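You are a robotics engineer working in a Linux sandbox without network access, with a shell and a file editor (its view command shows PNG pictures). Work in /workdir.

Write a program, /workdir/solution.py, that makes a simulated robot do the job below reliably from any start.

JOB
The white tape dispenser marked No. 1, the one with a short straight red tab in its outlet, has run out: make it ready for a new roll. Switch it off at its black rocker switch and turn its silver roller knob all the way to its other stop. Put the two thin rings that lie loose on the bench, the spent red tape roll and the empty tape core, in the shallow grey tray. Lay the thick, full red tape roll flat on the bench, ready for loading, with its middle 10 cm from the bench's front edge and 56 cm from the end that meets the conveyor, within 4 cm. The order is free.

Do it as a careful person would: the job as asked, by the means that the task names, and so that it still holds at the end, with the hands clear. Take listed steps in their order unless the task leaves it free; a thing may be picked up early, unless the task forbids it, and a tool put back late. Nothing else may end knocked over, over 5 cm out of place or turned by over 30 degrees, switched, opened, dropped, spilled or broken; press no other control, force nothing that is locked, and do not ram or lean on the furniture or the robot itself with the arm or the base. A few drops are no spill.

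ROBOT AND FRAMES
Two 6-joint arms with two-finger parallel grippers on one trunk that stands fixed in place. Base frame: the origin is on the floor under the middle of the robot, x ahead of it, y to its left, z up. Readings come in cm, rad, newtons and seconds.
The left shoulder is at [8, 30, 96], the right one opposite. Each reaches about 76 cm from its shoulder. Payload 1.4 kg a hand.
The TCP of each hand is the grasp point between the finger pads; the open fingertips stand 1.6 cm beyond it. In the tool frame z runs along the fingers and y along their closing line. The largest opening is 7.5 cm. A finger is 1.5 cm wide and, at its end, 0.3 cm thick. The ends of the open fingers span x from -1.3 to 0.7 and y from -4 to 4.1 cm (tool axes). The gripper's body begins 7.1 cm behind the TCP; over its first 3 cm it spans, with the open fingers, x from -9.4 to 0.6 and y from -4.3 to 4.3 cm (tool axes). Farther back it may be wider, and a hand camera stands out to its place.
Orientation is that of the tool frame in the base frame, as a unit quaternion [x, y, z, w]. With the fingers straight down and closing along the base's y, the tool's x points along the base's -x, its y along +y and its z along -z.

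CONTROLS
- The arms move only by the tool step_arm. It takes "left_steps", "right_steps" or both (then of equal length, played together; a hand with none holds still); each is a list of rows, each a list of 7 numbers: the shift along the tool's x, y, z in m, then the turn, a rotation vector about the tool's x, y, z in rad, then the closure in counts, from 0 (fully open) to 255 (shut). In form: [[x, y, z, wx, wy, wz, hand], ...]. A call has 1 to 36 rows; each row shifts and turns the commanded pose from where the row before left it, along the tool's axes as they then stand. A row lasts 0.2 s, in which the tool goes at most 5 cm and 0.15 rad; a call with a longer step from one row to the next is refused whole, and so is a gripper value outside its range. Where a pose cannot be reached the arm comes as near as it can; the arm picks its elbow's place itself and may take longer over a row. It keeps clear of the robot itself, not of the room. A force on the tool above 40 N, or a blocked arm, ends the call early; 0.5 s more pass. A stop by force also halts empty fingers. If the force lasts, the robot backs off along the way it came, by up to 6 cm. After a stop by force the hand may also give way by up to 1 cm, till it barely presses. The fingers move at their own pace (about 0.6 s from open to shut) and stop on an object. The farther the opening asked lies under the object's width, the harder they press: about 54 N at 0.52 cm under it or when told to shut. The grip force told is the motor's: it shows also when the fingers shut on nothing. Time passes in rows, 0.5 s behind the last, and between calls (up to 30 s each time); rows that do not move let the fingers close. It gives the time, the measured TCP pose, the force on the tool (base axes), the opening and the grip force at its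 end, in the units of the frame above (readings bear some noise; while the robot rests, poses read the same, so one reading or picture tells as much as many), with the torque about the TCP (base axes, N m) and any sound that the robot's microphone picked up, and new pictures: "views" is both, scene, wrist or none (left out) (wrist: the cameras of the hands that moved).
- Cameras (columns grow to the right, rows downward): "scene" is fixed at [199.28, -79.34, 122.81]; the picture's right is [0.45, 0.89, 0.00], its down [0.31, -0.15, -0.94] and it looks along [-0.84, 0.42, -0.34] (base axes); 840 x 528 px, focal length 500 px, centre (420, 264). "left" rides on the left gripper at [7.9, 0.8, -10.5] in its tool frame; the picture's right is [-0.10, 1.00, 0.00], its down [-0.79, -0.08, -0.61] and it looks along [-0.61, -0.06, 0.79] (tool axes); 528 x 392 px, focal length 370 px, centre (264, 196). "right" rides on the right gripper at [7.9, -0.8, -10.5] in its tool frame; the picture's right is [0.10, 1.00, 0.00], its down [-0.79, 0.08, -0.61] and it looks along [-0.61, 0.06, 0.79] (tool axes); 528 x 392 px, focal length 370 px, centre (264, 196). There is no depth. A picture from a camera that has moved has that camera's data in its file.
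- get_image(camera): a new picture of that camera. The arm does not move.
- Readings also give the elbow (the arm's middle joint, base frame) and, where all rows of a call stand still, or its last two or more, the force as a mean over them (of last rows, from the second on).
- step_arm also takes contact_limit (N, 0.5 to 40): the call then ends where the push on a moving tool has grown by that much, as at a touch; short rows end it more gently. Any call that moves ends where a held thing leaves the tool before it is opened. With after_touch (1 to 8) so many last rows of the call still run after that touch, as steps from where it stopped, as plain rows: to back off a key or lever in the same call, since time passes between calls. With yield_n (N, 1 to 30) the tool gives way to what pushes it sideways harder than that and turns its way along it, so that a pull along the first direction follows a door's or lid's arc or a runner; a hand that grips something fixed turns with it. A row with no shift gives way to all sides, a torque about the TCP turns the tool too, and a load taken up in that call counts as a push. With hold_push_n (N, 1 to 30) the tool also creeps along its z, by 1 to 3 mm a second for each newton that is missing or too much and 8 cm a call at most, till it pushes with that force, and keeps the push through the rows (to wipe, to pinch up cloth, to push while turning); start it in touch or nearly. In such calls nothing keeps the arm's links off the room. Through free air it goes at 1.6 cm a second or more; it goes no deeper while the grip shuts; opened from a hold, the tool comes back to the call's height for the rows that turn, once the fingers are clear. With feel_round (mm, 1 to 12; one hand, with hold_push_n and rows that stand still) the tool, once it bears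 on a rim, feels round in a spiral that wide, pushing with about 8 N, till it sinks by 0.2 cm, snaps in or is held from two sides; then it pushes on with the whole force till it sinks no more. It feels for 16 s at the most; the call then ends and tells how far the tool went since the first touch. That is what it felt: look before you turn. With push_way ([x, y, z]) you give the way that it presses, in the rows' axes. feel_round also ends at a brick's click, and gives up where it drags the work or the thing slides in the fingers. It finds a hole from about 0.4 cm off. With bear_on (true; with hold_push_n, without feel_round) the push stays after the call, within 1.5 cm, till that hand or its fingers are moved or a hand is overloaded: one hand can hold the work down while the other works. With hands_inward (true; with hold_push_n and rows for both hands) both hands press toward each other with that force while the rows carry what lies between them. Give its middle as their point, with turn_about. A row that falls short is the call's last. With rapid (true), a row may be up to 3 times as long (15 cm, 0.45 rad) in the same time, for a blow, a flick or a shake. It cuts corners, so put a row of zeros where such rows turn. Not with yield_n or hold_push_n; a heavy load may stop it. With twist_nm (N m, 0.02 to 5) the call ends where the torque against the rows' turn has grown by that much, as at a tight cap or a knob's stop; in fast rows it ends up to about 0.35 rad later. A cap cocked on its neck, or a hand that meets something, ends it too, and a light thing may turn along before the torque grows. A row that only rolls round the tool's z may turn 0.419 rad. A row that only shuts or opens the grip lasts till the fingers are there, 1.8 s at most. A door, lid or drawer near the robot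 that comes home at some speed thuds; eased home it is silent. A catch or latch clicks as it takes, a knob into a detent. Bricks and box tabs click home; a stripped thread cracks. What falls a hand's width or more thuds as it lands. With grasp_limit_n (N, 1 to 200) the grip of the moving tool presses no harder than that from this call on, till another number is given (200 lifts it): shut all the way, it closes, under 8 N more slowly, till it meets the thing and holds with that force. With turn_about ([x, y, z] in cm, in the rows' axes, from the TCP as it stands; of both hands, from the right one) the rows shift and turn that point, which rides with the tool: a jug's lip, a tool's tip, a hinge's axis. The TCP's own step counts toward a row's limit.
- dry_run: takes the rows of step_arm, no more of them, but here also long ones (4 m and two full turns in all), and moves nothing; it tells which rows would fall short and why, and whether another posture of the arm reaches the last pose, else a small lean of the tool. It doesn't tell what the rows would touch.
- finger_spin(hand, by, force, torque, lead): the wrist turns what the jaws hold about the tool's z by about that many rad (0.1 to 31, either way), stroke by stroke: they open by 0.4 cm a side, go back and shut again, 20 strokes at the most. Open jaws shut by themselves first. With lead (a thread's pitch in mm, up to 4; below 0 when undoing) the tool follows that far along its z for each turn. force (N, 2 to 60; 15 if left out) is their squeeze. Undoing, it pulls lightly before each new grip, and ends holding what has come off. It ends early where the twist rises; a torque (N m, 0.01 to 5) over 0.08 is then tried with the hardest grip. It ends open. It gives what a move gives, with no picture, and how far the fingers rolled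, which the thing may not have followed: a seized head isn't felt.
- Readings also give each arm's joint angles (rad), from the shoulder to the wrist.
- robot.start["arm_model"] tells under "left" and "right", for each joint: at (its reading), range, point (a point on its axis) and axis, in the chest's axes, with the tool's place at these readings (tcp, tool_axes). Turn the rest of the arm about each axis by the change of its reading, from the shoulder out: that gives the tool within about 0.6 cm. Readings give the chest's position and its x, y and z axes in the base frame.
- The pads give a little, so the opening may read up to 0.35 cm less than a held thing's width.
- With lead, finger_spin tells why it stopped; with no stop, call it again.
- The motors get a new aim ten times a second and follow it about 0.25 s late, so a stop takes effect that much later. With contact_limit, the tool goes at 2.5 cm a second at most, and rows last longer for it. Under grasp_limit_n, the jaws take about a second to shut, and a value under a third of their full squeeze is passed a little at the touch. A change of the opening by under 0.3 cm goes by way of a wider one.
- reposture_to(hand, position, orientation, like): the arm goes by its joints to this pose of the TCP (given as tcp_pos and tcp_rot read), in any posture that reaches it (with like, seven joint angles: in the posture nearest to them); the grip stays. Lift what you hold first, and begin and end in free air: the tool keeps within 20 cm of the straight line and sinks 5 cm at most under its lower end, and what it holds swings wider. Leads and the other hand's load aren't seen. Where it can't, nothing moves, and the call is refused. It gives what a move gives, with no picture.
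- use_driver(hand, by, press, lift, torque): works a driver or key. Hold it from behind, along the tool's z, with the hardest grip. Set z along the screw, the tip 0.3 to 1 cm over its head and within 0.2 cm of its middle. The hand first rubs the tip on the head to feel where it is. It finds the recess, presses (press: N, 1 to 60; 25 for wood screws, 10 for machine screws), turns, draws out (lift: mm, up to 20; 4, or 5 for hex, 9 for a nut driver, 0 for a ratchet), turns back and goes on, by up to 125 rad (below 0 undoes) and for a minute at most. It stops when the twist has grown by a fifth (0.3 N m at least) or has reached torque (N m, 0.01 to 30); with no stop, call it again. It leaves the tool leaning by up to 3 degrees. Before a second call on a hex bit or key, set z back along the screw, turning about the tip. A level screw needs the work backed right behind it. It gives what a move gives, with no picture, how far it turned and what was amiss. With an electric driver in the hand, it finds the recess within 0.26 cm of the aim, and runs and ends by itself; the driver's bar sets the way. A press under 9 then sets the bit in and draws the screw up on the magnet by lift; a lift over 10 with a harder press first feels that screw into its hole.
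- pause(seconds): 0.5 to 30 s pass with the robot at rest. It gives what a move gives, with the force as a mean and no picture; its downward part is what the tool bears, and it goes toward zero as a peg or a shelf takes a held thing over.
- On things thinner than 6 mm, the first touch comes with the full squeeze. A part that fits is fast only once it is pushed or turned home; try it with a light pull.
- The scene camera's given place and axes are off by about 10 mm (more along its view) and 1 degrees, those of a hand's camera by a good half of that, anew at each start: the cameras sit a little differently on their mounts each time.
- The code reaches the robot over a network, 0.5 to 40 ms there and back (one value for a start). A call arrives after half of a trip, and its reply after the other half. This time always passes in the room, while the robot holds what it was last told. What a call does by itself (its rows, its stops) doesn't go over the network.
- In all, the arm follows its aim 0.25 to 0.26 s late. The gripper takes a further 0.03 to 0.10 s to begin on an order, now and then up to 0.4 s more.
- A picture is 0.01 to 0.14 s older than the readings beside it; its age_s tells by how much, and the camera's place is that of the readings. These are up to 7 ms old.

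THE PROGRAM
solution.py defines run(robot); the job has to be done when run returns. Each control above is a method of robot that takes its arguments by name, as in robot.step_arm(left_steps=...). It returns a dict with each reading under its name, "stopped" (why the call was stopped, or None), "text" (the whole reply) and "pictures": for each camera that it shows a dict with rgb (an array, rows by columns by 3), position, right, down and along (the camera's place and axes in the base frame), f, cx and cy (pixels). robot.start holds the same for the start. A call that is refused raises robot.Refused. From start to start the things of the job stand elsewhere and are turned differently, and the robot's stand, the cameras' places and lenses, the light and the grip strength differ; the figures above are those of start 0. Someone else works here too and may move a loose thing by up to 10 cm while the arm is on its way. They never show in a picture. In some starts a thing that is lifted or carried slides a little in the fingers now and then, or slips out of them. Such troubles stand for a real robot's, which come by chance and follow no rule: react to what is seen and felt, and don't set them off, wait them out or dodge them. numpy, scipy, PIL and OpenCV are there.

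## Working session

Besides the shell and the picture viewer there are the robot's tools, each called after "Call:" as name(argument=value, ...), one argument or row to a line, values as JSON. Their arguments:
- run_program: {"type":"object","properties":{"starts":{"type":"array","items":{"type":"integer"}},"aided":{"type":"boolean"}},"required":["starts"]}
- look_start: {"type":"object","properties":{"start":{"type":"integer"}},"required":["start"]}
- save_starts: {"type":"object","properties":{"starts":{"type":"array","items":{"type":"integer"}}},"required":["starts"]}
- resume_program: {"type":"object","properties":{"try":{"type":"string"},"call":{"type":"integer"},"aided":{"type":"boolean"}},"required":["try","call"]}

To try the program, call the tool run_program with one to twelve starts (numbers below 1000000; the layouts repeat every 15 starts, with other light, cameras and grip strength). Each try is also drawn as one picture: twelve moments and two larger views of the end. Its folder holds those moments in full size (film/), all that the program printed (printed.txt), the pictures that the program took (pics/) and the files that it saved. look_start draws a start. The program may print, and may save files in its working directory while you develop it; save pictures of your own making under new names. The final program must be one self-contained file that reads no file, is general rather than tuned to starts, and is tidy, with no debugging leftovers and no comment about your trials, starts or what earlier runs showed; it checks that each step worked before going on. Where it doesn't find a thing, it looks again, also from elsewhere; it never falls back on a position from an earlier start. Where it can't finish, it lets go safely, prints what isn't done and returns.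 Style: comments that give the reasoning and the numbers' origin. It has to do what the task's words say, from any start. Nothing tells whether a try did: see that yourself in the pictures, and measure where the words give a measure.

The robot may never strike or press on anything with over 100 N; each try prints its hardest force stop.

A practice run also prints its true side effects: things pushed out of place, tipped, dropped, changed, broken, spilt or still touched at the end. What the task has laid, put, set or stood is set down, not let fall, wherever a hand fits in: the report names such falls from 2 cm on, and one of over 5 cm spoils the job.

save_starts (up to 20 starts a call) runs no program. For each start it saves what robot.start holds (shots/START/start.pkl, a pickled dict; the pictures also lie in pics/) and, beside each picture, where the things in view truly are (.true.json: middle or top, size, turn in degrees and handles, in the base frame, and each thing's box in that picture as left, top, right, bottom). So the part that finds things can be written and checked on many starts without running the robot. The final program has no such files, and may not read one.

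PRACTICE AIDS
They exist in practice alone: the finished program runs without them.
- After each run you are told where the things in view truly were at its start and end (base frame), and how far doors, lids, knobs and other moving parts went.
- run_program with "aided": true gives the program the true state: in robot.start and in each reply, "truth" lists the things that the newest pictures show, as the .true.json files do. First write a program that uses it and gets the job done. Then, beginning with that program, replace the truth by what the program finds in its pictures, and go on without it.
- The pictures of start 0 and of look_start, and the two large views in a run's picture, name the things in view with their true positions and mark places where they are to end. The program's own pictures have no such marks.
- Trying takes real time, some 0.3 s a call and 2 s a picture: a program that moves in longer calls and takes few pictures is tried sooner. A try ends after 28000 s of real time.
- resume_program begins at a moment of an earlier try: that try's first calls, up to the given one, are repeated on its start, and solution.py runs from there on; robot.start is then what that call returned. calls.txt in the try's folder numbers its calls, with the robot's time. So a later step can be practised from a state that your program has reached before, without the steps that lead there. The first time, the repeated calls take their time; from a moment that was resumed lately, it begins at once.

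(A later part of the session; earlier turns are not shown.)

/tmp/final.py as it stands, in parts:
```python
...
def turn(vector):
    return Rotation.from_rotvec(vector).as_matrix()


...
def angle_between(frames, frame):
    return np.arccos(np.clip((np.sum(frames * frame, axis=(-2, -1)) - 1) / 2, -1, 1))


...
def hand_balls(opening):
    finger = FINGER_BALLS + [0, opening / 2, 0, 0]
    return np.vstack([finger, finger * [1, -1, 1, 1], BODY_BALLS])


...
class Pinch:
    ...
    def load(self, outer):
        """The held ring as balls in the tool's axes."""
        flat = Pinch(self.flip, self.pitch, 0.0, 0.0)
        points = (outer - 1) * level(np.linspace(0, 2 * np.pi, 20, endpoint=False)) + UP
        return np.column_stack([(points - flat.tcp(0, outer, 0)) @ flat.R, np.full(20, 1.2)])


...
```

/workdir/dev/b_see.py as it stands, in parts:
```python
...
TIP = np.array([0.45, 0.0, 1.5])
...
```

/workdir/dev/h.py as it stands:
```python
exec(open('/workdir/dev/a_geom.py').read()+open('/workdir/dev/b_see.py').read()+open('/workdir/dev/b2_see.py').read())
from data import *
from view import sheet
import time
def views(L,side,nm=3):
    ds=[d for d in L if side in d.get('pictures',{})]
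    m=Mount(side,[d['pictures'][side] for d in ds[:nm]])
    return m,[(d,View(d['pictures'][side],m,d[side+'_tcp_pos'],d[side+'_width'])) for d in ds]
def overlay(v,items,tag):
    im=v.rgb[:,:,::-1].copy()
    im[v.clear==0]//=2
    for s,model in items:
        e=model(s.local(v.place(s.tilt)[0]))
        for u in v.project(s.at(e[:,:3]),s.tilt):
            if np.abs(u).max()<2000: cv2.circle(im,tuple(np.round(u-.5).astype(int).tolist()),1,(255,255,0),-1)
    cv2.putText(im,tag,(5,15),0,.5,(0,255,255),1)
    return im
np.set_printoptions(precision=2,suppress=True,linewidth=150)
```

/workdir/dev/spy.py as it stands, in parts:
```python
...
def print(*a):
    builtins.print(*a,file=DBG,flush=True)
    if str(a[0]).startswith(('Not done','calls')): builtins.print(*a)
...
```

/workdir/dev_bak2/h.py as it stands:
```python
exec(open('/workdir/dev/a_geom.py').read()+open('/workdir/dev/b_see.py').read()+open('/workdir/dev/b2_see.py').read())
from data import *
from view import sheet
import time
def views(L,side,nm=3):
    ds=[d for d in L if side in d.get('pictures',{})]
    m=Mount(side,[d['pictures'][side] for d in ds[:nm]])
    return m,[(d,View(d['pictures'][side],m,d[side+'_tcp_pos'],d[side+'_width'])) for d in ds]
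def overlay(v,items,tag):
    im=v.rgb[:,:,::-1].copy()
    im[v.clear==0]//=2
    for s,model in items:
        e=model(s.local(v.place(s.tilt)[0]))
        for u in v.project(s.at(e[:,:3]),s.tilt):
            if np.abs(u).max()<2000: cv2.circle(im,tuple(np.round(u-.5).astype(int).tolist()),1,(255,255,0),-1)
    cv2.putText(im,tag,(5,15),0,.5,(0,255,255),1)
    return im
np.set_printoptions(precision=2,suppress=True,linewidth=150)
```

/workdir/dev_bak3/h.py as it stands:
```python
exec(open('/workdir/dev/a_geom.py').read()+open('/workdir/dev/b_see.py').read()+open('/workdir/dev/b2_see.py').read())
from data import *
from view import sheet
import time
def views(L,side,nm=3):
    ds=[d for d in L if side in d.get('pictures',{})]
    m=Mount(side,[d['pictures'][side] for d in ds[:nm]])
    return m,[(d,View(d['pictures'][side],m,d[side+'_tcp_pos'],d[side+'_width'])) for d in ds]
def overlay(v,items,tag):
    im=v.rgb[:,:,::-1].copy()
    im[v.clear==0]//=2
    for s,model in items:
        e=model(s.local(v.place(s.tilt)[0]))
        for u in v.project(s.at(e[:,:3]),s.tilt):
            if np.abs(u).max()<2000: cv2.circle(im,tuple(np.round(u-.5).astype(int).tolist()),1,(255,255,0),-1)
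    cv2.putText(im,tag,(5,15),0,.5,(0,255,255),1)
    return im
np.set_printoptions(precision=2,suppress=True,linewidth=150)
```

```bash
cd /workdir; sed -n '/== clear_rings/,$p' runs/025_start70/dbg.txt | cut -c1-260
```

```text
== clear_rings
   mount left [-0.29  0.1   0.73] 0.8374245 [0.75 1.   1.32]
   front 0.92 [53.07 31.45 78.  ] [ 1.   -0.07  0.  ]
   front 0.99 [53.77  9.34 78.  ] [ 1.   -0.07  0.  ]
   front 0.9 [53.4  -8.21 78.  ] [ 1.   -0.03  0.  ]
   yaw [0.08 0.08 0.05] (array([ 53.68, -16.4 ,  77.77]), array([1.  , 0.01, 0.  ]))
   survey 3 flat [70.8  10.35 77.52]0.98/0.75 [59.53 -9.79 78.62]0.96/1.00 [71.81 -7.02 77.97]0.93/1.00 [62.18 34.1  78.65]0.96/1.00 0.02 #80 
   pinch left 1.0 3.0 [f-1 p40 a210 s7]
   ring [ 59.58 -10.36  78.84] [] 0.95 0.76 tip [51.21 -5.95 89.66] [f-1 p40 a210 s7] #83 
   pinch left 1.0 3.1 [f-1 p40 a200 s14]
   ring [ 59.38 -11.01  78.74] [] 0.97 0.98 tip [52.91 -7.3  84.93] [f-1 p40 a200 s14] #85 
   down [-0.13  0.03 -0.1 ] [ 5.5 -3.5  5.3]
   shut [ 0.32 -0.54 -0.28] [-2.9  2.4  3.3] 0.37
   place [69.24 14.2  79.14] 2.0 [f-1 p40 a210 s7]
   tray cells 0 194
   low [ 0.25 -0.07 -0.25] [ 1.1 -0.2  0.3] 0.36 #102 
   survey 3 flat [70.62 10.64 78.04]0.99/0.73 [70.92 -6.37 78.7 ]0.98/0.96 [68.55 15.21 78.91]1.00/0.76 [61.56 34.13 79.06]0.93/1.00 0.03 #115 
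   pinch right 6.9 7.5 [f1 p40 a150 s28]
   pinch left 10.8 13.0 [f-1 p30 a180 s42]
== <lambda>
   pinch right 6.9 7.5 [f1 p40 a150 s28]
   ring [71.07 -8.24 77.24] [] 1.0 0.42 tip [60.18 -7.31 88.69] [f1 p30 a150 s28] #119 
   pinch right 5.6 6.2 [f1 p40 a140 s28]
   ring [71.06 -8.18 76.99] [] 1.0 0.55 tip [62.89 -7.01 84.3 ] [f1 p40 a140 s35] #122 
   down [0.41 0.23 0.21] [-5.8 -2.6  5.4]
   shut [ 0.83  0.36 -0.06] [-6.9 -3.7  4.4] 0.23
   place [60.9  -5.01 76.99] 0.7 [f1 p40 a150 s0]
   stop: stopped in row 14 (right hand): the arm was blocked; the commanded pose is now the measured one [61.46 -0.51 82.66] [-3.  -2.   0.3]
   low [3.78 2.28 5.38] [-3.  -2.   0.3] 0.25 #137 
TROUBLE the ring came down on something #137 
== park
   survey 3 flat [72.64 12.86 78.16]0.92/0.78 [71.44 -6.38 78.67]1.00/1.00 [71.12 17.4  78.75]1.00/0.60 [61.36 34.   79.1 ]0.91/1.00 0.08 #159 
   pinch right 6.7 7.2 [f-1 p40 a230 s28]
   pinch left 10.5 11.1 [f-1 p40 a180 s42]
== <lambda>
   pinch right 6.7 7.2 [f-1 p40 a230 s28]
   ring [71.54 -8.23 77.24] [] 1.0 0.8 tip [60.02 -7.74 87.74] [f-1 p40 a230 s28] #164 
   pinch right 7.2 7.7 [f-1 p40 a220 s28]
   ring [71.72 -8.51 77.23] [] 1.0 0.92 tip [63.49 -8.86 83.58] [f-1 p40 a220 s28] #166 
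   pinch right 8.4 8.9 [f1 p40 a140 s28]
   ring [71.64 -7.67 77.01] [] 1.0 0.94 tip [63.45 -7.93 82.08] [f1 p40 a140 s35] #168 
   down [0.48 0.25 0.18] [-14.1  -5.9   4.7]
   shut [ 0.77  0.39 -0.25] [-1.3 -0.1  3.7] 0.3
   place [61.39 -3.52 77.01] 0.5 [f1 p40 a140 s0]
   low [0.66 0.45 0.88] [3.1 0.5 5.2] 0.27 #184 
== park
   survey 3 flat [72.5  12.76 78.14]0.90/0.79 [60.91 -2.15 79.  ]0.99/0.97 [70.92 17.52 78.92]1.00/0.66 [61.4  33.99 79.11]0.92/1.00 0.09 #198 
   pinch left 1.5 2.6 [f1 p40 a140 s14]
   ring [60.71 -2.75 78.58] [] 1.0 0.66 tip [51.07 -3.94 89.58] [f1 p40 a140 s14] #201 
   pinch left 0.9 2.0 [f1 p40 a120 s7]
   ring [61.27 -2.58 78.51] [] 0.99 1.0 tip [54.33 -0.95 84.09] [f1 p40 a120 s7] #203 
   down [ 0.11 -0.13 -0.17] [-6.   3.2  3.6]
   shut [ 0.32 -0.23 -0.3 ] [-1.2 -0.5  3.3] 0.3
   place [66.96  8.37 78.91] 1.2 [f1 p40 a100 s0]
   tray cells 0 82
   low [ 0.17 -0.04 -0.03] [-2.3  0.8  2.8] 0.3 #221 
   survey 3 flat [72.9  13.55 77.98]0.88/0.73 [67.02  9.46 78.31]0.93/0.84 [71.95 17.98 78.51]1.00/0.56 [61.56 33.88 78.93]0.90/1.00 0.07 #235 
== lay_roll
   pinch left 0.2 1.8 [f-1 p40 a250 s0]
   ring [62.51 33.46 78.78] [] 0.89 0.81 tip [52.67 31.79 89.37] [f-1 p40 a250 s0] #238 
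   pinch left 0.2 1.9 [f-1 p40 a240 s0]
   ring [62.91 33.36 78.29] [] 0.67 0.91 tip [55.85 31.23 84.88] [f-1 p40 a240 s0] #240 
   down [ 0.19  0.03 -0.24] [-6.4  1.6  6.4]
   shut [ 0.29 -0.09 -0.21] [-4.6  0.6  5.4] 0.0
TROUBLE the ring is not in the fingers #247 
== lay_roll
   survey 3 flat [72.84 13.52 77.95]0.84/0.75 [67.47  9.36 78.2 ]0.91/0.89 [71.8  18.23 78.47]0.98/0.73 [63.04 40.11 78.5 ]0.90/0.82 0.07 #257 
   pinch left 0.3 1.8 [f-1 p40 a280 s0]
   ring [63.94 39.78 78.7 ] [] 0.83 0.82 tip [56.14 33.59 88.82] [f-1 p40 a280 s0] #260 
   pinch left 0.3 1.9 [f-1 p40 a280 s0]
   ring [64.31 39.69 78.31] [] 0.77 0.86 tip [60.28 34.09 85.05] [f-1 p40 a280 s0] #262 
   down [ 0.09  0.02 -0.2 ] [-1.5 -0.2  7.5]
   shut [ 0.33  0.09 -0.16] [-2.7 -0.8  4.4] 2.57
   place [63.56 -8.01 78.31] 1.6 [f-1 p40 a200 s14]
   low [ 0.31 -0.21  0.46] [ 6.  -4.1  2.4] 2.57 #278 
   survey 3 flat [72.78 13.51 77.99]0.85/0.74 [71.81 18.22 78.49]0.99/0.74 [67.37  9.46 78.16]0.91/0.89 [64.44 -6.89 78.77]0.98/0.96 0.07 #291 
   goal [63.56 -8.01 78.31] [64.44 -6.89 78.77]
== clear_rings
== park
calls 293 time 463.7 real 444 cpu 71
```

```bash
cd /workdir; sed -n '120,150p' runs/025_start70/calls.txt | cut -c1-250; cat runs/025_start70/printed.txt | tail -30 | cut -c1-400; cat dev/spy.py; cat dev/view.py; cat dev/hh.py
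```

```text
120 193.7 s step_arm
121 195.2 s step_arm
122 195.9 s step_arm
123 197.5 s step_arm
124 199.0 s step_arm
125 200.4 s step_arm
126 201.7 s step_arm
127 202.4 s step_arm
128 203.1 s step_arm
129 203.8 s step_arm
130 205.7 s step_arm
131 206.9 s step_arm
132 208.8 s step_arm
133 209.7 s step_arm
134 210.6 s step_arm
135 212.6 s step_arm
136 215.3 s step_arm
137 219.2 s step_arm
138 220.1 s step_arm
139 221.8 s step_arm
140 225.8 s step_arm
141 227.1 s step_arm
142 228.3 s step_arm
143 229.5 s step_arm
144 230.8 s step_arm
145 232.0 s step_arm
146 233.7 s step_arm
147 234.6 s step_arm
148 235.5 s step_arm
149 237.1 s step_arm
150 238.4 s step_arm
calls 293 time 463.7 real 444 cpu 71


import pickle, time, zlib
LOG=[]; TRUTH={}; TAG=['']
np.set_printoptions(precision=2,suppress=True,linewidth=170,legacy='1.25')
class Spy:
    def __init__(self,robot):
        self._r=robot; self.Refused=robot.Refused; self.start=robot.start; self._keep('start',{},robot.start)
    def _keep(self,name,kw,r):
        d={k:v for k,v in r.items() if k not in ('arm_model','text','truth')}; d['call']=name; d['kw']=kw; d['tag']=f'{len(LOG)}{TAG[0]}'
        d['pictures']={c:{**p,'rgb':cv2.imencode('.jpg',p['rgb'],[1,97,cv2.IMWRITE_JPEG_SAMPLING_FACTOR,cv2.IMWRITE_JPEG_SAMPLING_FACTOR_444])[1]} for c,p in (r.get('pictures') or {}).items()}
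        for t in r.get('truth',[]) or []: TRUTH[t['name']]=t
        if r.get('truth'): d['truth']=[t for t in r['truth'] if t['name'] in ('spent tape roll','empty tape core','tape roll','waste tray','bench dispenser corner','first tape dispenser')]
        LOG.append(d)
    def __getattr__(self,name):
        def f(**kw):
            r=getattr(self._r,name)(**kw); self._keep(name,kw,r); return r
        return f
def state(): return [TRUTH.get('first dispenser '+n,{}).get('now') for n in ('power switch','roller knob')] if TRUTH else ''
def rings(): return f'#{len(LOG)-1} '+' '.join(f"{n[:4]}{TRUTH[n]['centre']}{TRUTH[n]['tilt']}" for n in ('spent tape roll','empty tape core','tape roll','waste tray') if n in TRUTH)
def show(P): return f'[f{P.flip} p{np.degrees(P.pitch):.0f} a{np.degrees(P.azimuth):.0f} s{np.degrees(P.slant):.0f}]'
def dump(): pickle.dump(LOG,open('log.pkl','wb'))
import builtins
DBG=open('dbg.txt','w')
def print(*a):
    builtins.print(*a,file=DBG,flush=True)
    if str(a[0]).startswith(('Not done','calls')): builtins.print(*a)
_run=run
def run(robot):
    t=time.time()
    try: _run(Spy(robot))
    finally: dump(); print('calls',len(LOG),'time',[d['time_s'] for d in LOG if 'time_s' in d][-1],'real',round(time.time()-t),'cpu',round(time.process_time()))
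import re,pickle,sys,cv2,numpy as np
def load(run):
    import glob
    L=pickle.load(open(glob.glob(f'/workdir/runs/{run}*/**/log.pkl',recursive=True)[0],'rb'))
    for d in L:
        for p in d.get('pictures',{}).values():
            if p['rgb'].ndim<3: p['rgb']=cv2.imdecode(p['rgb'],1)
    return L
def sheet(ims,n=3,out='/tmp/a.png',s=1.0):
    ims=[cv2.resize(i,None,fx=s,fy=s,interpolation=cv2.INTER_CUBIC if s>1 else cv2.INTER_AREA) for i in ims]
    h=max(i.shape[0] for i in ims); w=max(i.shape[1] for i in ims)
    ims=[np.pad(i,((0,h-i.shape[0]),(0,w-i.shape[1]),(0,0))) for i in ims]
    while len(ims)%n: ims.append(np.zeros_like(ims[0]))
    cv2.imwrite(out,np.vstack([np.hstack(ims[i:i+n]) for i in range(0,len(ims),n)]))
if __name__=='__main__':
    L=load(sys.argv[1]); tags=sys.argv[2].split(',')
    ims=[]
    for d in L:
        if any(re.fullmatch(t,d['tag']) or re.fullmatch(r'\d+'+t,d['tag']) for t in tags):
            for c,p in d.get('pictures',{}).items():
                if c=='scene' and len(sys.argv)<6: continue
                im=p['rgb'][:,:,::-1].copy(); cv2.putText(im,d['tag']+' '+c[0],(5,15),0,.5,(0,255,255),1); ims.append(im)
    sheet(ims,int(sys.argv[3]) if len(sys.argv)>3 else 3,s=float(sys.argv[4]) if len(sys.argv)>4 else 1)
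from h import *
from view import load
import collections
exec(open('/workdir/dev/c_arm.py').read()+open('/workdir/dev/d_plan.py').read()+open('/workdir/dev/f_job.py').read())
def rings(): return ''
def show(P): return f'[f{P.flip} p{np.degrees(P.pitch):.0f} a{np.degrees(P.azimuth):.0f} s{np.degrees(P.slant):.0f}]'
np.set_printoptions(legacy='1.25')
def robot(s):
    class Rb:
        start=pickle.load(open(f'/workdir/shots/{s%15}/start.pkl','rb')); Refused=KeyError
    return Rb
def replay(run):
    """job with the left arm calibrated from the run's first three views; list of (d, view, truth)"""
    import io,contextlib
    L=load(run); s=int(run.split('start')[1]); J=Job(robot(s)); A=J.arm=J.left
    T={}; out=[]
    ds=[]
    for d in L:
        for t in d.get('truth',[]): T[t['name']]=t
        if 'left' in d['pictures'] and d['call']!='start': ds.append((d,dict(T)))
    A.mount=Mount('left',[d['pictures']['left'] for d,_ in ds[:3]])
    def V(d): A.take(d); return A.view(d['pictures']['left'],A.p)
    c=T['first tape dispenser']['centre']; b=c[0]+44.7,c[1]+13.9; J.front_points=[np.array([b[0]-54,y,78.]) for y in (-23,-52,-54)]; J.inward=level(0.)
    vs=[V(d) for d,_ in ds[:3]]
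    with contextlib.redirect_stdout(io.StringIO()): J.find_tray_in(vs); J.square_up(vs)
    return J,V,ds
def tr(T,n,z=78): return Sighting([*T[n]['centre'][:2],z,np.radians(T[n]['yaw']+90) if n=='waste tray' else 0,0,0])
```

View /workdir/runs/025_start70/film.png

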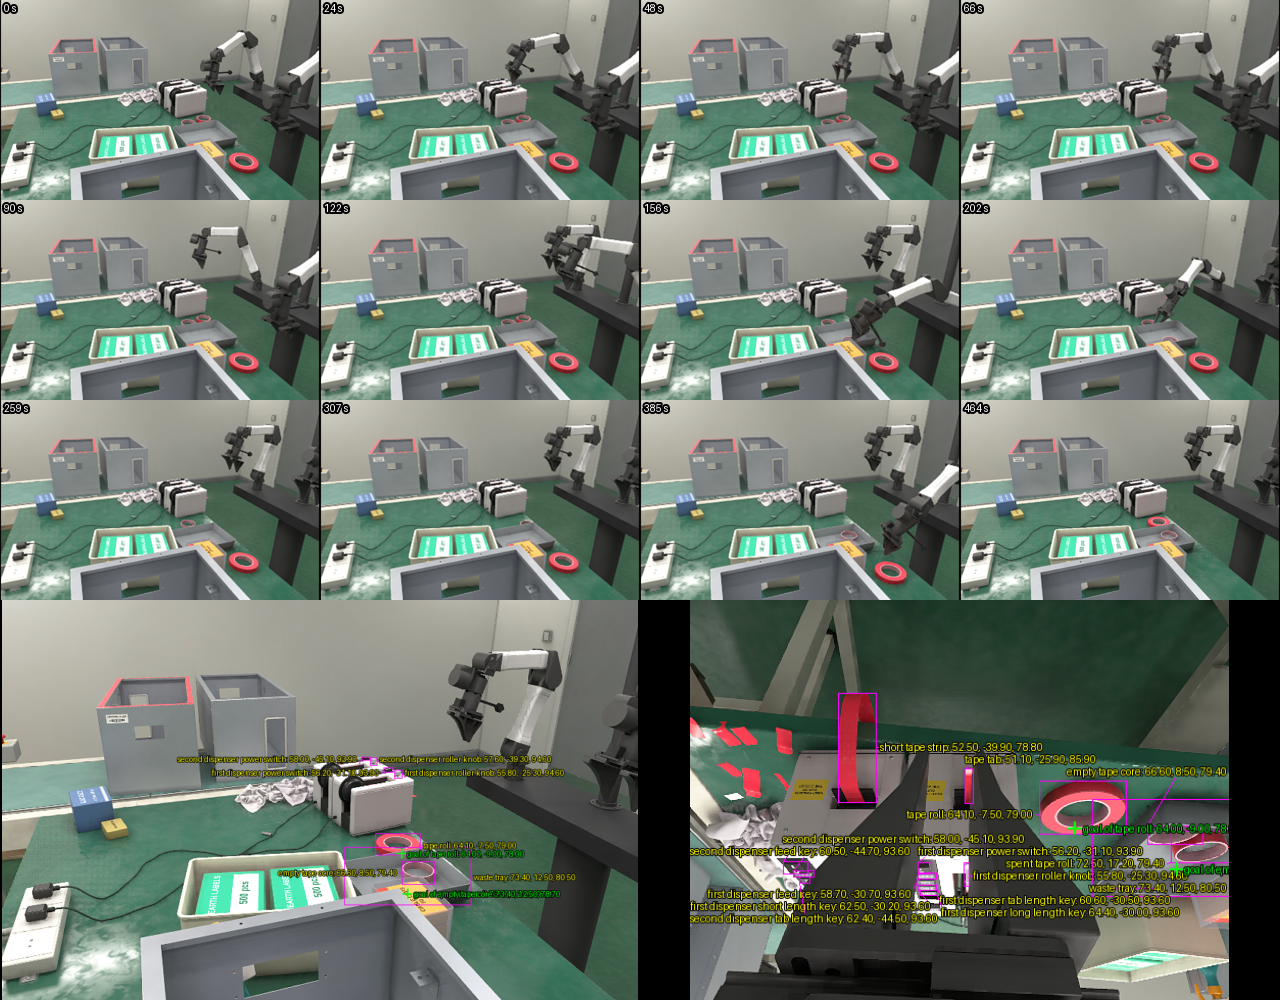

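```bash
cd /workdir/dev; cat > t41.py <<'E'
import sys
from hh import *
L=load(sys.argv[1]); a,b=int(sys.argv[2]),int(sys.argv[3]); side=sys.argv[4]
np.set_printoptions(precision=2,suppress=True,linewidth=200)
for i in range(a,b):
    d=L[i]; kw=d['kw']; st=kw.get(side+'_steps')
    R=Rotation.from_quat(d[side+'_tcp_rot']).as_matrix(); p=np.array(d[side+'_tcp_pos'])
    tot=np.sum(np.array(st)[:,:3],0)*100 if st else None
    print(i,d['time_s'],len(st) if st else '',{k:v for k,v in kw.items() if 'steps' not in k},'p',p,'tip',p+R@TIP,'F',np.array(d[side+'_force']),'w',d[side+'_width'],'q',np.array(d[side+'_joint angles']),'el',np.array(d[side+'_elbow']),(d['stopped'] or '')[:60])
E
python t41.py 025_start70 122 146 right
```

```text
122 195.9 1 {'views': 'wrist'} p [61.86 -6.96 85.47] tip [62.82 -7.04 84.23] F [ 0.1 -1.1  1.6] w 3.31 q [ 0.48  0.86  0.    1.33  0.14  1.72 -0.69] el [ 25.52 -19.92 113.22] 
123 197.5 5 {} p [66.44 -5.8  82.04] tip [67.28 -5.79 80.72] F [-12.   -5.5   1.9] w 3.31 q [ 0.43  1.17  0.    0.83  0.39  1.62 -0.64] el [ 29.88 -18.96 106.37] 
124 199.0 5 {'contact_limit': 25} p [66.73 -5.65 79.55] tip [67.54 -5.65 78.21] F [-4.7 -2.5  0.2] w 3.31 q [ 0.43  1.25  0.    0.75  0.4   1.62 -0.64] el [ 30.3  -18.6  104.27] 
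125 200.4 4 {'contact_limit': 25} p [67.48 -5.41 79.32] tip [68.33 -5.38 78.01] F [-5.8 -2.6  5.4] w 3.31 q [ 0.43  1.26  0.    0.75  0.35  1.61 -0.63] el [ 30.51 -18.72 104.08] 
126 201.7 1 {} p [67.63 -5.39 78.96] tip [68.49 -5.35 77.65] F [-7.7 -3.   1.7] w 1.83 q [ 0.43  1.27  0.    0.76  0.33  1.61 -0.63] el [ 30.76 -18.8  103.86] 
127 202.4 1 {} p [67.63 -5.38 78.94] tip [68.49 -5.34 77.63] F [-11.2  -5.9   3.6] w 1.83 q [ 0.43  1.27  0.    0.76  0.33  1.61 -0.63] el [ 30.76 -18.8  103.86] 
128 203.1 1 {'grasp_limit_n': 200} p [67.9  -5.29 79.02] tip [68.78 -5.24 77.72] F [-12.6  -5.7   4.6] w 0.28 q [ 0.43  1.27  0.    0.76  0.31  1.61 -0.64] el [ 30.71 -18.7  103.66] 
129 203.8 1 {} p [67.9  -5.28 79.05] tip [68.78 -5.23 77.75] F [-6.9 -3.7  4.4] w 0.23 q [ 0.43  1.27  0.    0.76  0.31  1.61 -0.64] el [ 30.71 -18.7  103.66] 
130 205.7 6 {} p [66.14 -5.88 83.23] tip [66.95 -5.86 81.89] F [14.5  7.2 -1.3] w 0.25 q [ 0.43  1.15  0.    0.8   0.44  1.61 -0.63] el [ 29.5  -19.2  106.83] 
131 206.9 3 {} p [66.71 -5.8  86.18] tip [67.57 -5.76 84.87] F [11.4  5.6 -1.3] w 0.25 q [ 0.43  1.11  0.    0.79  0.45  1.61 -0.63] el [ 29.41 -19.42 107.68] 
132 208.8 6 {} p [57.25 -3.6  86.4 ] tip [57.5  -3.11 84.93] F [-7.8 -2.6 -2.4] w 0.25 q [ 0.4   0.96  0.    0.95  0.7   1.18 -0.53] el [ 27.7  -20.71 111.07] 
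133 209.7 2 {} p [57.39 -3.4  86.22] tip [57.65 -2.89 84.76] F [-0.3  0.1  1.6] w 0.25 q [ 0.4   0.96  0.    0.96  0.67  1.17 -0.53] el [ 27.7  -20.71 111.07] 
134 210.6 2 {} p [57.24 -3.45 84.89] tip [57.47 -2.94 83.43] F [-5.5 -2.9  1.6] w 0.25 q [ 0.4   0.98  0.    0.98  0.65  1.17 -0.52] el [ 28.12 -20.87 110.83] 
135 212.6 7 {'contact_limit': 25} p [58.5  -2.7  84.44] tip [58.82 -2.13 83.01] F [-2.7 -1.4  6.3] w 0.25 q [ 0.4   0.98  0.    1.01  0.54  1.16 -0.52] el [ 28.28 -20.65 110.72] 
136 215.3 11 {'contact_limit': 25} p [59.59 -1.97 83.92] tip [59.98 -1.34 82.54] F [-3.3 -1.8 14.6] w 0.25 q [ 0.4   0.99  0.    1.06  0.41  1.14 -0.52] el [ 27.96 -20.65 110.4 ] 
137 219.2 14 {'contact_limit': 25} p [60.9  -1.26 83.91] tip [61.39 -0.55 82.6 ] F [-3.  -2.   0.3] w 0.25 q [ 0.39  0.99  0.    1.11  0.27  1.11 -0.52] el [ 28.46 -20.76 110.4 ] stopped in row 14 (right hand): the arm was blocked; the com
138 220.1 2 {} p [60.11 -1.78 84.09] tip [60.54 -1.11 82.74] F [-0.3 -0.3 -2.8] w 0.25 q [ 0.39  0.99  0.    1.07  0.37  1.12 -0.52] el [ 28.45 -20.84 110.4 ] 
139 221.8 6 {} p [66.25 -6.21 87.68] tip [67.1  -6.19 86.37] F [-15.3  -7.1  -1.6] w 0.25 q [ 0.43  1.08  0.    0.78  0.5   1.62 -0.64] el [ 29.42 -19.32 108.53] 
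140 225.8 17 {'contact_limit': 25} p [66.9  -5.68 79.26] tip [67.72 -5.67 77.93] F [-9.8 -4.5  1.9] w 0.25 q [ 0.43  1.25  0.    0.76  0.37  1.62 -0.64] el [ 30.52 -18.73 104.44] 
141 227.1 4 {'contact_limit': 25} p [67.78 -5.35 79.22] tip [68.65 -5.32 77.92] F [-2.  -0.7  2. ] w 0.25 q [ 0.43  1.27  0.    0.75  0.33  1.62 -0.64] el [ 30.89 -18.56 103.79] 
142 228.3 1 {} p [67.8  -5.31 79.06] tip [68.67 -5.28 77.76] F [-3.8 -1.2  2.7] w 0.67 q [ 0.43  1.28  0.    0.75  0.33  1.62 -0.64] el [ 30.92 -18.57 103.61] 
143 229.5 1 {} p [67.86 -5.29 79.09] tip [68.74 -5.26 77.79] F [-1.8 -0.7  2.8] w 0.96 q [ 0.43  1.28  0.    0.75  0.32  1.62 -0.64] el [ 30.92 -18.57 103.61] 
144 230.8 1 {} p [67.9  -5.27 78.9 ] tip [68.78 -5.24 77.61] F [-4.8 -2.8  1.3] w 1.35 q [ 0.43  1.28  0.    0.76  0.31  1.62 -0.64] el [ 30.81 -18.64 103.73] 
145 232.0 1 {} p [67.94 -5.27 78.93] tip [68.82 -5.25 77.64] F [-7.  -3.2  1.8] w 1.7 q [ 0.43  1.28  0.    0.74  0.31  1.62 -0.64] el [ 30.79 -18.81 103.27] 
```

```bash
cd /workdir/dev; cat > t42.py <<'E'
from hh import *
L=load('025_start70'); side='right'
np.set_printoptions(precision=2,suppress=True,linewidth=200)
d=L[134]; p=np.array(d[side+'_tcp_pos']); R=Rotation.from_quat(d[side+'_tcp_rot']).as_matrix()
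print('balls',(p+hand_balls(0.3)[:,:3]@R.T)[7:])
for i in (135,136,137):
    for r in L[i]['kw'][side+'_steps']:
        p=p+R@np.array(r[:3])*100; R=R@turn(r[3:6])
    print(i,'cmd',p,'meas',L[i][side+'_tcp_pos'],L[i][side+'_torque'], angle_between(R,Rotation.from_quat(L[i][side+'_tcp_rot']).as_matrix()))
print(L[137]['stopped'])
E
python t42.py; ls ../runs/025_start70/film; python view.py 025_start70 '11[59].*,122.*,15[5-9].*' 3 0.8
```

```text
balls [[ 57.77  -3.04  83.59]
 [ 57.75  -3.47  85.06]
 [ 57.93  -3.93  87.08]
 [ 57.97  -5.18  88.76]
 [ 59.01  -3.49  90.29]
 [ 57.67  -7.01  90.17]
 [ 60.17  -2.97  93.83]
 [ 55.56  -0.66  96.71]
 [ 61.28  -3.95  96.46]
 [ 52.24  -6.05  91.83]
 [ 57.95  -9.34  91.58]
 [ 50.49 -15.46  88.66]
 [ 52.1  -12.95  92.34]
 [ 55.73  -7.01  97.07]
 [ 54.33  -9.73 101.03]
 [ 52.66 -13.   105.78]]
135 cmd [57.12 -3.54 81.53] meas [58.5, -2.7, 84.44] [0.03, -0.07, 0.02] 0.08282635036607292
136 cmd [55.39 -4.6  76.56] meas [59.59, -1.97, 83.92] [0.26, -0.24, 0.02] 0.2386861667331816
137 cmd [51.74 -6.88 71.23] meas [60.9, -1.26, 83.91] [0.16, -0.12, 0.04] 0.49148817847196763
stopped in row 14 (right hand): the arm was blocked; the commanded pose is now the measured one
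00_0s.png
01_24s.png
02_48s.png
03_66s.png
04_90s.png
05_122s.png
06_156s.png
07_202s.png
08_259s.png
09_307s.png
10_385s.png
11_464s.png
```

View /tmp/a.png

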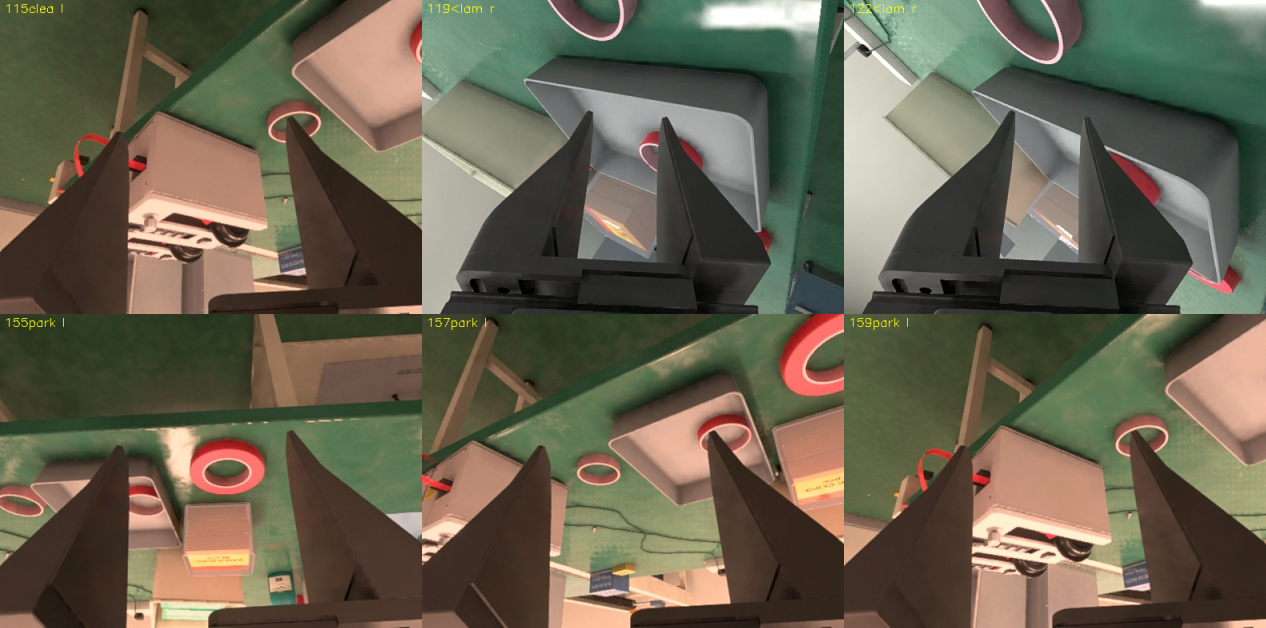

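```bash
cd /workdir/dev; python t41.py 025_start101 159 170 left | cut -c1-210; echo; sed -n '/== lay_roll/,$p' ../runs/025_start109/dbg.txt | cut -c1-230;  python t41.py 025_start109 158 176 left | cut -c1-230; echo;  sed -n '/== clear_rings/,$p' ../runs/025_start145/dbg.txt | cut -c1-230
```

```text
159 250.4 1 {'views': 'wrist'} p [44.95 27.91 87.17] tip [45.39 27.4  85.76] F [-1.   0.1  1.8] w 5.26 q [-0.12  0.26  0.    2.06  0.35  0.98 -0.85] el [ 14.77  30.98 121.78] 
160 252.6 5 {} p [47.01 24.24 82.93] tip [47.41 23.73 81.51] F [-3.5  0.  -0.2] w 5.26 q [-0.01  0.42  0.    2.05  0.18  1.03 -0.74] el [ 18.7   30.15 120.15] 
161 253.3 1 {} p [47.89 24.25 83.34] tip [48.31 23.75 81.92] F [-2.9  0.4  1.5] w 5.26 q [-0.    0.43  0.    2.02  0.18  1.04 -0.73] el [ 19.04  30.2  119.88] 
162 255.1 6 {'contact_limit': 25} p [48.   24.22 81.13] tip [48.43 23.72 79.71] F [-1.   0.7  4.6] w 5.26 q [-0.    0.48  0.    2.05  0.09  1.04 -0.73] el [ 20.19  30.23 119.44] 
163 256.6 5 {'contact_limit': 25} p [47.7  24.19 79.88] tip [48.12 23.68 78.46] F [-5.9  1.1 10.8] w 5.24 q [-0.01  0.51  0.    2.07  0.05  1.03 -0.73] el [ 20.8   30.01 119.19] 
164 257.6 1 {} p [47.94 24.28 79.89] tip [48.38 23.77 78.47] F [-4.4  1.5  8. ] w 3.83 q [-0.01  0.51  0.    2.07  0.04  1.03 -0.73] el [ 21.05  30.06 118.91] 
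165 258.3 1 {} p [47.94 24.29 79.89] tip [48.38 23.78 78.47] F [-4.1  0.8  8. ] w 3.83 q [-0.01  0.51  0.    2.07  0.04  1.03 -0.73] el [ 21.05  30.06 118.91] 
166 259.1 1 {'grasp_limit_n': 200} p [48.11 24.23 80.  ] tip [48.56 23.72 78.59] F [2.  0.3 0.7] w 2.56 q [-0.01  0.51  0.    2.07  0.03  1.03 -0.72] el [ 21.05  30.06 118.91] stopped in row 1 (left hand): the 
167 260.1 1 {} p [48.18 24.31 79.99] tip [48.64 23.8  78.58] F [1.  0.3 0.1] w 2.56 q [-0.01  0.51  0.    2.07  0.03  1.03 -0.72] el [ 21.05  30.06 118.91] 
168 261.6 5 {} p [47.04 24.29 85.88] tip [47.42 23.78 84.45] F [-0.2 -1.4 -4. ] w 2.56 q [-0.01  0.36  0.    1.98  0.31  1.03 -0.72] el [ 17.16  29.91 120.73] 
169 262.5 2 {} p [47.97 24.31 87.37] tip [48.41 23.8  85.95] F [-4.2 -0.6 -3.6] w 2.56 q [-0.01  0.34  0.    1.96  0.32  1.03 -0.72] el [ 16.92  29.92 120.97] 

== lay_roll
   pinch left 0.2 0.5 [f-1 p40 a220 s0]
   ring [59.03 27.83 77.99] [] 0.78 0.83 tip [51.33 30.9  88.59] [f-1 p40 a220 s0] #154 
   pinch left 0.2 0.5 [f-1 p40 a220 s0]
   ring [59.59 27.56 77.7 ] [] 0.83 0.92 tip [52.45 28.12 84.66] [f-1 p40 a220 s0] #156 
   down [-0.03 -0.02  0.08] [-5.3  0.7  8.5]
   shut [ 0.3  -0.04  0.09] [-0.6  1.4  7.7] 2.57
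   stop: stopped in row 1 (left hand): the held thing left the tool; the commanded pose is now the measured one [56.55 24.26 86.23] [-2.3  0.4 -0.4]
TROUBLE the left arm was stopped on its way #167 
== lay_roll
   survey 3 flat [65.6   9.36 77.8 ]1.00/0.88 [64.37 13.16 77.86]1.00/0.94 [69.51  5.87 77.35]0.92/1.00 [58.93 26.72 78.25]0.75/0.87 0.01 #177 
   pinch left 0.6 0.9 [f-1 p40 a180 s0]
   ring [58.19 26.98 78.1 ] [] 0.85 0.81 tip [52.91 34.33 88.33] [f-1 p40 a180 s7] #180 
   pinch left 0.6 0.9 [f-1 p40 a180 s0]
   ring [58.28 26.81 77.77] [] 0.83 0.91 tip [53.18 31.63 84.66] [f-1 p40 a180 s0] #182 
   down [ 0.35 -0.    0.2 ] [-5.1  0.6  6. ]
   shut [-0.06 -0.07  0.1 ] [-4.1  0.1  6.4] 2.55
   place [58.87 -8.53 77.77] 0.3 [f-1 p40 a210 s7]
   low [ 0.45 -0.46  0.57] [ 0.1 -0.7  2.4] 2.54 #198 
   survey 3 flat [65.61  9.37 77.7 ]1.00/0.83 [64.45 13.3  77.93]0.99/0.97 [69.53  5.76 77.45]0.92/1.00 [58.78 -7.93 78.13]0.75/0.73 0.01 #211 
   goal [58.87 -8.53 77.77] [58.78 -7.93 78.13]
== clear_rings
== park
calls 213 time 350.4 real 376 cpu 77
158 260.2 1 {} p [55.63 24.78 82.6 ] tip [56.04 24.31 81.16] F [-7.7 -0.7  0.9] w 5.25 q [-0.01  0.7   0.    1.59  0.36  1.05 -0.77] el [ 25.    30.   116.28] 
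159 261.9 6 {'contact_limit': 25} p [55.56 24.74 80.37] tip [55.97 24.27 78.93] F [1.4 0.9 2.6] w 5.25 q [-0.01  0.74  0.    1.62  0.29  1.05 -0.77] el [ 25.67  30.1  115.31] 
160 263.4 5 {'contact_limit': 25} p [55.31 24.78 79.32] tip [55.7  24.29 77.88] F [-5.3  0.7  8.5] w 5.22 q [-0.01  0.76  0.    1.63  0.28  1.04 -0.77] el [ 26.19  30.23 115.25] 
161 264.3 1 {} p [55.42 24.82 79.33] tip [55.82 24.33 77.9 ] F [-2.7  1.6  8.3] w 3.86 q [-0.01  0.76  0.    1.63  0.27  1.04 -0.77] el [ 25.97  30.67 115.1 ] 
162 265.0 1 {} p [55.42 24.82 79.33] tip [55.82 24.33 77.9 ] F [-3.2  1.6  7.6] w 3.86 q [-0.01  0.76  0.    1.63  0.27  1.04 -0.77] el [ 25.97  30.67 115.1 ] 
163 265.9 1 {'grasp_limit_n': 200} p [55.64 24.76 79.32] tip [56.04 24.26 77.89] F [-1.6  0.9  8.6] w 2.54 q [-0.01  0.76  0.    1.62  0.26  1.03 -0.77] el [ 26.45  30.21 115.43] 
164 266.6 1 {} p [55.64 24.76 79.33] tip [56.04 24.26 77.9 ] F [-0.6  1.4  7.7] w 2.57 q [-0.01  0.76  0.    1.62  0.26  1.03 -0.77] el [ 26.45  30.21 115.43] 
165 268.1 5 {} p [54.19 24.86 83.21] tip [54.49 24.38 81.75] F [ 0.3 -0.2 -4.5] w 2.57 q [-0.01  0.69  0.    1.56  0.48  1.04 -0.78] el [ 24.74  30.36 116.25] 
166 269.2 3 {} p [56.21 24.75 87.67] tip [56.66 24.26 86.25] F [-2.   0.  -1.4] w 0.01 q [-0.01  0.62  0.    1.51  0.48  1.04 -0.77] el [ 23.29  30.34 117.41] 
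167 270.1 1 {} p [56.1  24.76 87.65] tip [56.54 24.26 86.23] F [-2.3  0.4 -0.4] w 0.01 q [-0.01  0.62  0.    1.51  0.49  1.03 -0.78] el [ 23.29  30.34 117.41] stopped in row 1 (left hand): the held thing left the tool; 
168 271.0 1 {} p [56.1  24.78 87.66] tip [56.54 24.28 86.24] F [-2.3  0.1  0. ] w 1.02 q [-0.01  0.62  0.    1.51  0.49  1.03 -0.78] el [ 23.29  30.34 117.41] 
169 272.3 4 {} p [55.9  24.76 92.69] tip [56.32 24.26 91.26] F [ 0.3  0.2 -2.5] w 1.02 q [-0.01  0.58  0.    1.37  0.69  1.03 -0.78] el [ 22.36  29.85 117.98] 
170 273.4 1 {} p [55.93 24.77 92.74] tip [56.35 24.27 91.32] F [ 2.5 -0.2 -1.4] w 7.46 q [-0.01  0.58  0.    1.37  0.69  1.03 -0.78] el [ 22.36  29.85 117.98] 
171 274.1 1 {} p [55.93 24.77 92.74] tip [56.35 24.27 91.32] F [ 2.   0.  -1.4] w 7.46 q [-0.01  0.58  0.    1.37  0.69  1.03 -0.78] el [ 22.36  29.85 117.98] 
172 277.0 12 {} p [ 34.31  31.83 102.47] tip [ 34.3   31.84 100.9 ] F [ 0.  -0.5 -0.7] w 7.46 q [-0.06 -0.04  0.    1.67  1.22  1.57 -0.02] el [  7.    29.85 122.26] 
173 277.7 1 {'views': 'wrist'} p [ 34.31  31.84 102.47] tip [ 34.3   31.85 100.9 ] F [1.8 0.2 1.3] w 7.46 q [-0.06 -0.04  0.    1.67  1.22  1.57 -0.02] el [  7.    29.85 122.26] 
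174 279.7 6 {} p [ 39.86  16.4  103.03] tip [ 39.95  16.38 101.47] F [-5.9  3.  -5.7] w 7.46 q [ 0.39  0.22  0.    1.38  1.19  1.58 -0.  ] el [ 12.84  27.09 121.71] 
175 280.4 1 {'views': 'wrist'} p [ 39.88  16.36 103.06] tip [ 39.97  16.34 101.5 ] F [-3.2  1.6 -2.8] w 7.46 q [ 0.39  0.22  0.    1.38  1.19  1.58 -0.  ] el [ 13.39  26.99 121.74] 

== clear_rings
   mount left [ 0.35 -0.2   0.93] 0.8806313 [1.02 1.   1.02]
   front 0.89 [53.49 32.22 78.  ] [ 1.   -0.05  0.  ]
   front 0.98 [53.57  9.38 78.  ] [ 1.   -0.05  0.  ]
   front 0.88 [53.35 -8.58 78.  ] [ 1.   -0.02  0.  ]
   yaw [0.06 0.06 0.03] (array([ 53.77, -17.35,  77.82]), array([1.  , 0.01, 0.  ]))
   survey 3 flat [70.68  9.69 77.44]0.98/0.77 [ 59.3  -10.13  78.74]0.98/1.00 [71.09 -7.61 78.1 ]1.00/0.79 [62.44 33.67 78.79]0.98/1.00 0.01 #77 
   pinch left 1.0 3.2 [f-1 p40 a200 s14]
   ring [ 59.49 -10.44  78.91] [] 0.96 0.7 tip [50.79 -5.14 89.58] [f-1 p40 a200 s14] #80 
   pinch left 1.1 3.2 [f-1 p40 a200 s14]
   ring [ 59.21 -10.96  78.84] [] 0.95 0.93 tip [52.79 -7.68 85.3 ] [f-1 p40 a200 s14] #82 
   down [ 0.33 -0.28 -0.18] [-9.1  8.2  4.5]
   shut [ 0.44 -0.52 -0.34] [-4.3  3.5  3. ] 0.38
   place [69.16 13.56 79.24] 2.2 [f-1 p40 a210 s7]
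   tray cells 0 230
   low [ 0.38 -0.14 -0.25] [ 6.2 -0.6  3. ] 0.38 #98 
   survey 3 flat [70.59  9.67 77.7 ]1.00/0.71 [70.83 -7.1  78.85]0.96/0.97 [68.29 14.5  79.12]1.00/0.81 [61.73 33.72 79.35]0.97/1.00 0.01 #111 
   pinch right 6.8 8.9 [f-1 p10 a190 s35]
   pinch left 11.2 14.0 [f-1 p30 a180 s42]
== <lambda>
   pinch right 6.8 8.9 [f-1 p10 a190 s35]
   ring [70.97 -8.87 77.13] [] 1.0 0.96 tip [59.96 -6.74 90.01] [f-1 p10 a190 s35] #116 
   pinch right 5.9 6.8 [f1 p40 a140 s28]
   ring [71.03 -8.17 77.18] [] 1.0 0.94 tip [63.42 -7.44 83.92] [f1 p30 a140 s28] #118 
   pinch right 5.6 6.4 [f1 p40 a140 s21]
   down [0.39 0.21 0.03] [-2.  -1.3  5.3]
   shut [ 0.81  0.19 -0.28] [-5.4 -2.5  2.1] 0.27
   place [60.83 -7.18 77.18] 0.9 [f1 p40 a140 s0]
   low [-0.04  0.01  0.62] [-8.2 -2.9  6.8] 0.26 #135 
== park
   survey 3 flat [70.39  9.67 78.06]1.00/0.76 [60.43 -6.29 78.98]0.99/1.00 [68.25 14.42 79.09]1.00/0.86 [61.9  33.59 79.33]0.98/1.00 0.02 #149 
   pinch left 2.9 4.8 [f1 p40 a140 s21]
   ring [60.24 -6.69 78.59] [] 1.0 0.75 tip [49.79 -7.5  88.94] [f1 p40 a140 s21] #152 
   pinch left 2.8 4.7 [f1 p40 a140 s21]
   ring [60.34 -6.58 78.5 ] [] 1.0 0.88 tip [52.83 -6.42 85.91] [f1 p40 a140 s21] #154 
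   down [ 0.29 -0.25 -0.02] [ 2.8 -5.6  4.6]
   shut [ 0.29 -0.27 -0.69] [-3.   1.8  4. ] 0.01
TROUBLE the ring is not in the fingers #161 
== clear_rings
   survey 3 flat [70.4   9.73 78.08]1.00/0.78 [ 60.7  -11.85  78.74]0.99/1.00 [68.64 14.39 78.91]1.00/0.79 [61.91 33.54 79.06]0.97/1.00 0.02 #172 
   pinch left 3.2 4.9 [f1 p40 a110 s21]
   ring [ 60.42 -12.2   78.57] [] 1.0 0.66 tip [50.97 -7.51 89.64] [f1 p40 a110 s21] #175 
   pinch left 2.8 4.5 [f1 p40 a110 s21]
   ring [ 60.51 -12.07  78.58] [] 1.0 0.99 tip [53.6  -8.18 84.6 ] [f1 p40 a110 s21] #177 
   down [ 0.14 -0.14 -0.05] [-4.6  2.6  4.2]
   shut [ 0.46 -0.35 -0.3 ] [-1.5  0.2  3.9] 0.28
   place [64.57  5.73 78.98] 1.7 [f1 p40 a100 s0]
   tray cells 0 68
   low [ 0.42 -0.11  0.11] [-0.7  0.3  3.6] 0.28 #195 
   survey 3 flat [70.67  9.78 78.27]0.92/0.70 [64.64  6.2  78.33]1.00/0.86 [68.79 14.37 78.97]1.00/0.79 [61.84 33.5  79.15]0.96/1.00 0.02 #209 
== lay_roll
   pinch left 0.2 2.5 [f-1 p40 a270 s0]
   ring [62.86 33.26 78.61] [] 0.86 0.81 tip [54.22 28.43 89.17] [f-1 p40 a270 s0] #212 
   pinch left 0.2 2.5 [f-1 p40 a270 s0]
   ring [63.07 32.98 78.4 ] [] 0.81 0.91 tip [58.1  28.24 84.72] [f-1 p40 a270 s0] #214 
   down [ 0.13  0.02 -0.2 ] [-2.1  0.4  6.1]
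   shut [ 0.39  0.16 -0.19] [-0.5  0.   5. ] 2.57
   place [63.7  -8.04 78.4 ] 2.3 [f-1 p40 a200 s21]
   low [ 0.41 -0.32  0.36] [-8.2  4.7  0.4] 2.53 #229 
   survey 3 flat [70.71  9.87 78.13]0.97/0.65 [64.65  6.12 78.31]1.00/0.89 [68.67 14.49 78.8 ]1.00/0.86 [64.47 -7.4  78.88]0.97/0.95 0.02 #242 
   goal [63.7  -8.04 78.4 ] [64.47 -7.4  78.88]
== clear_rings
== park
calls 244 time 387.4 real 381 cpu 58
```

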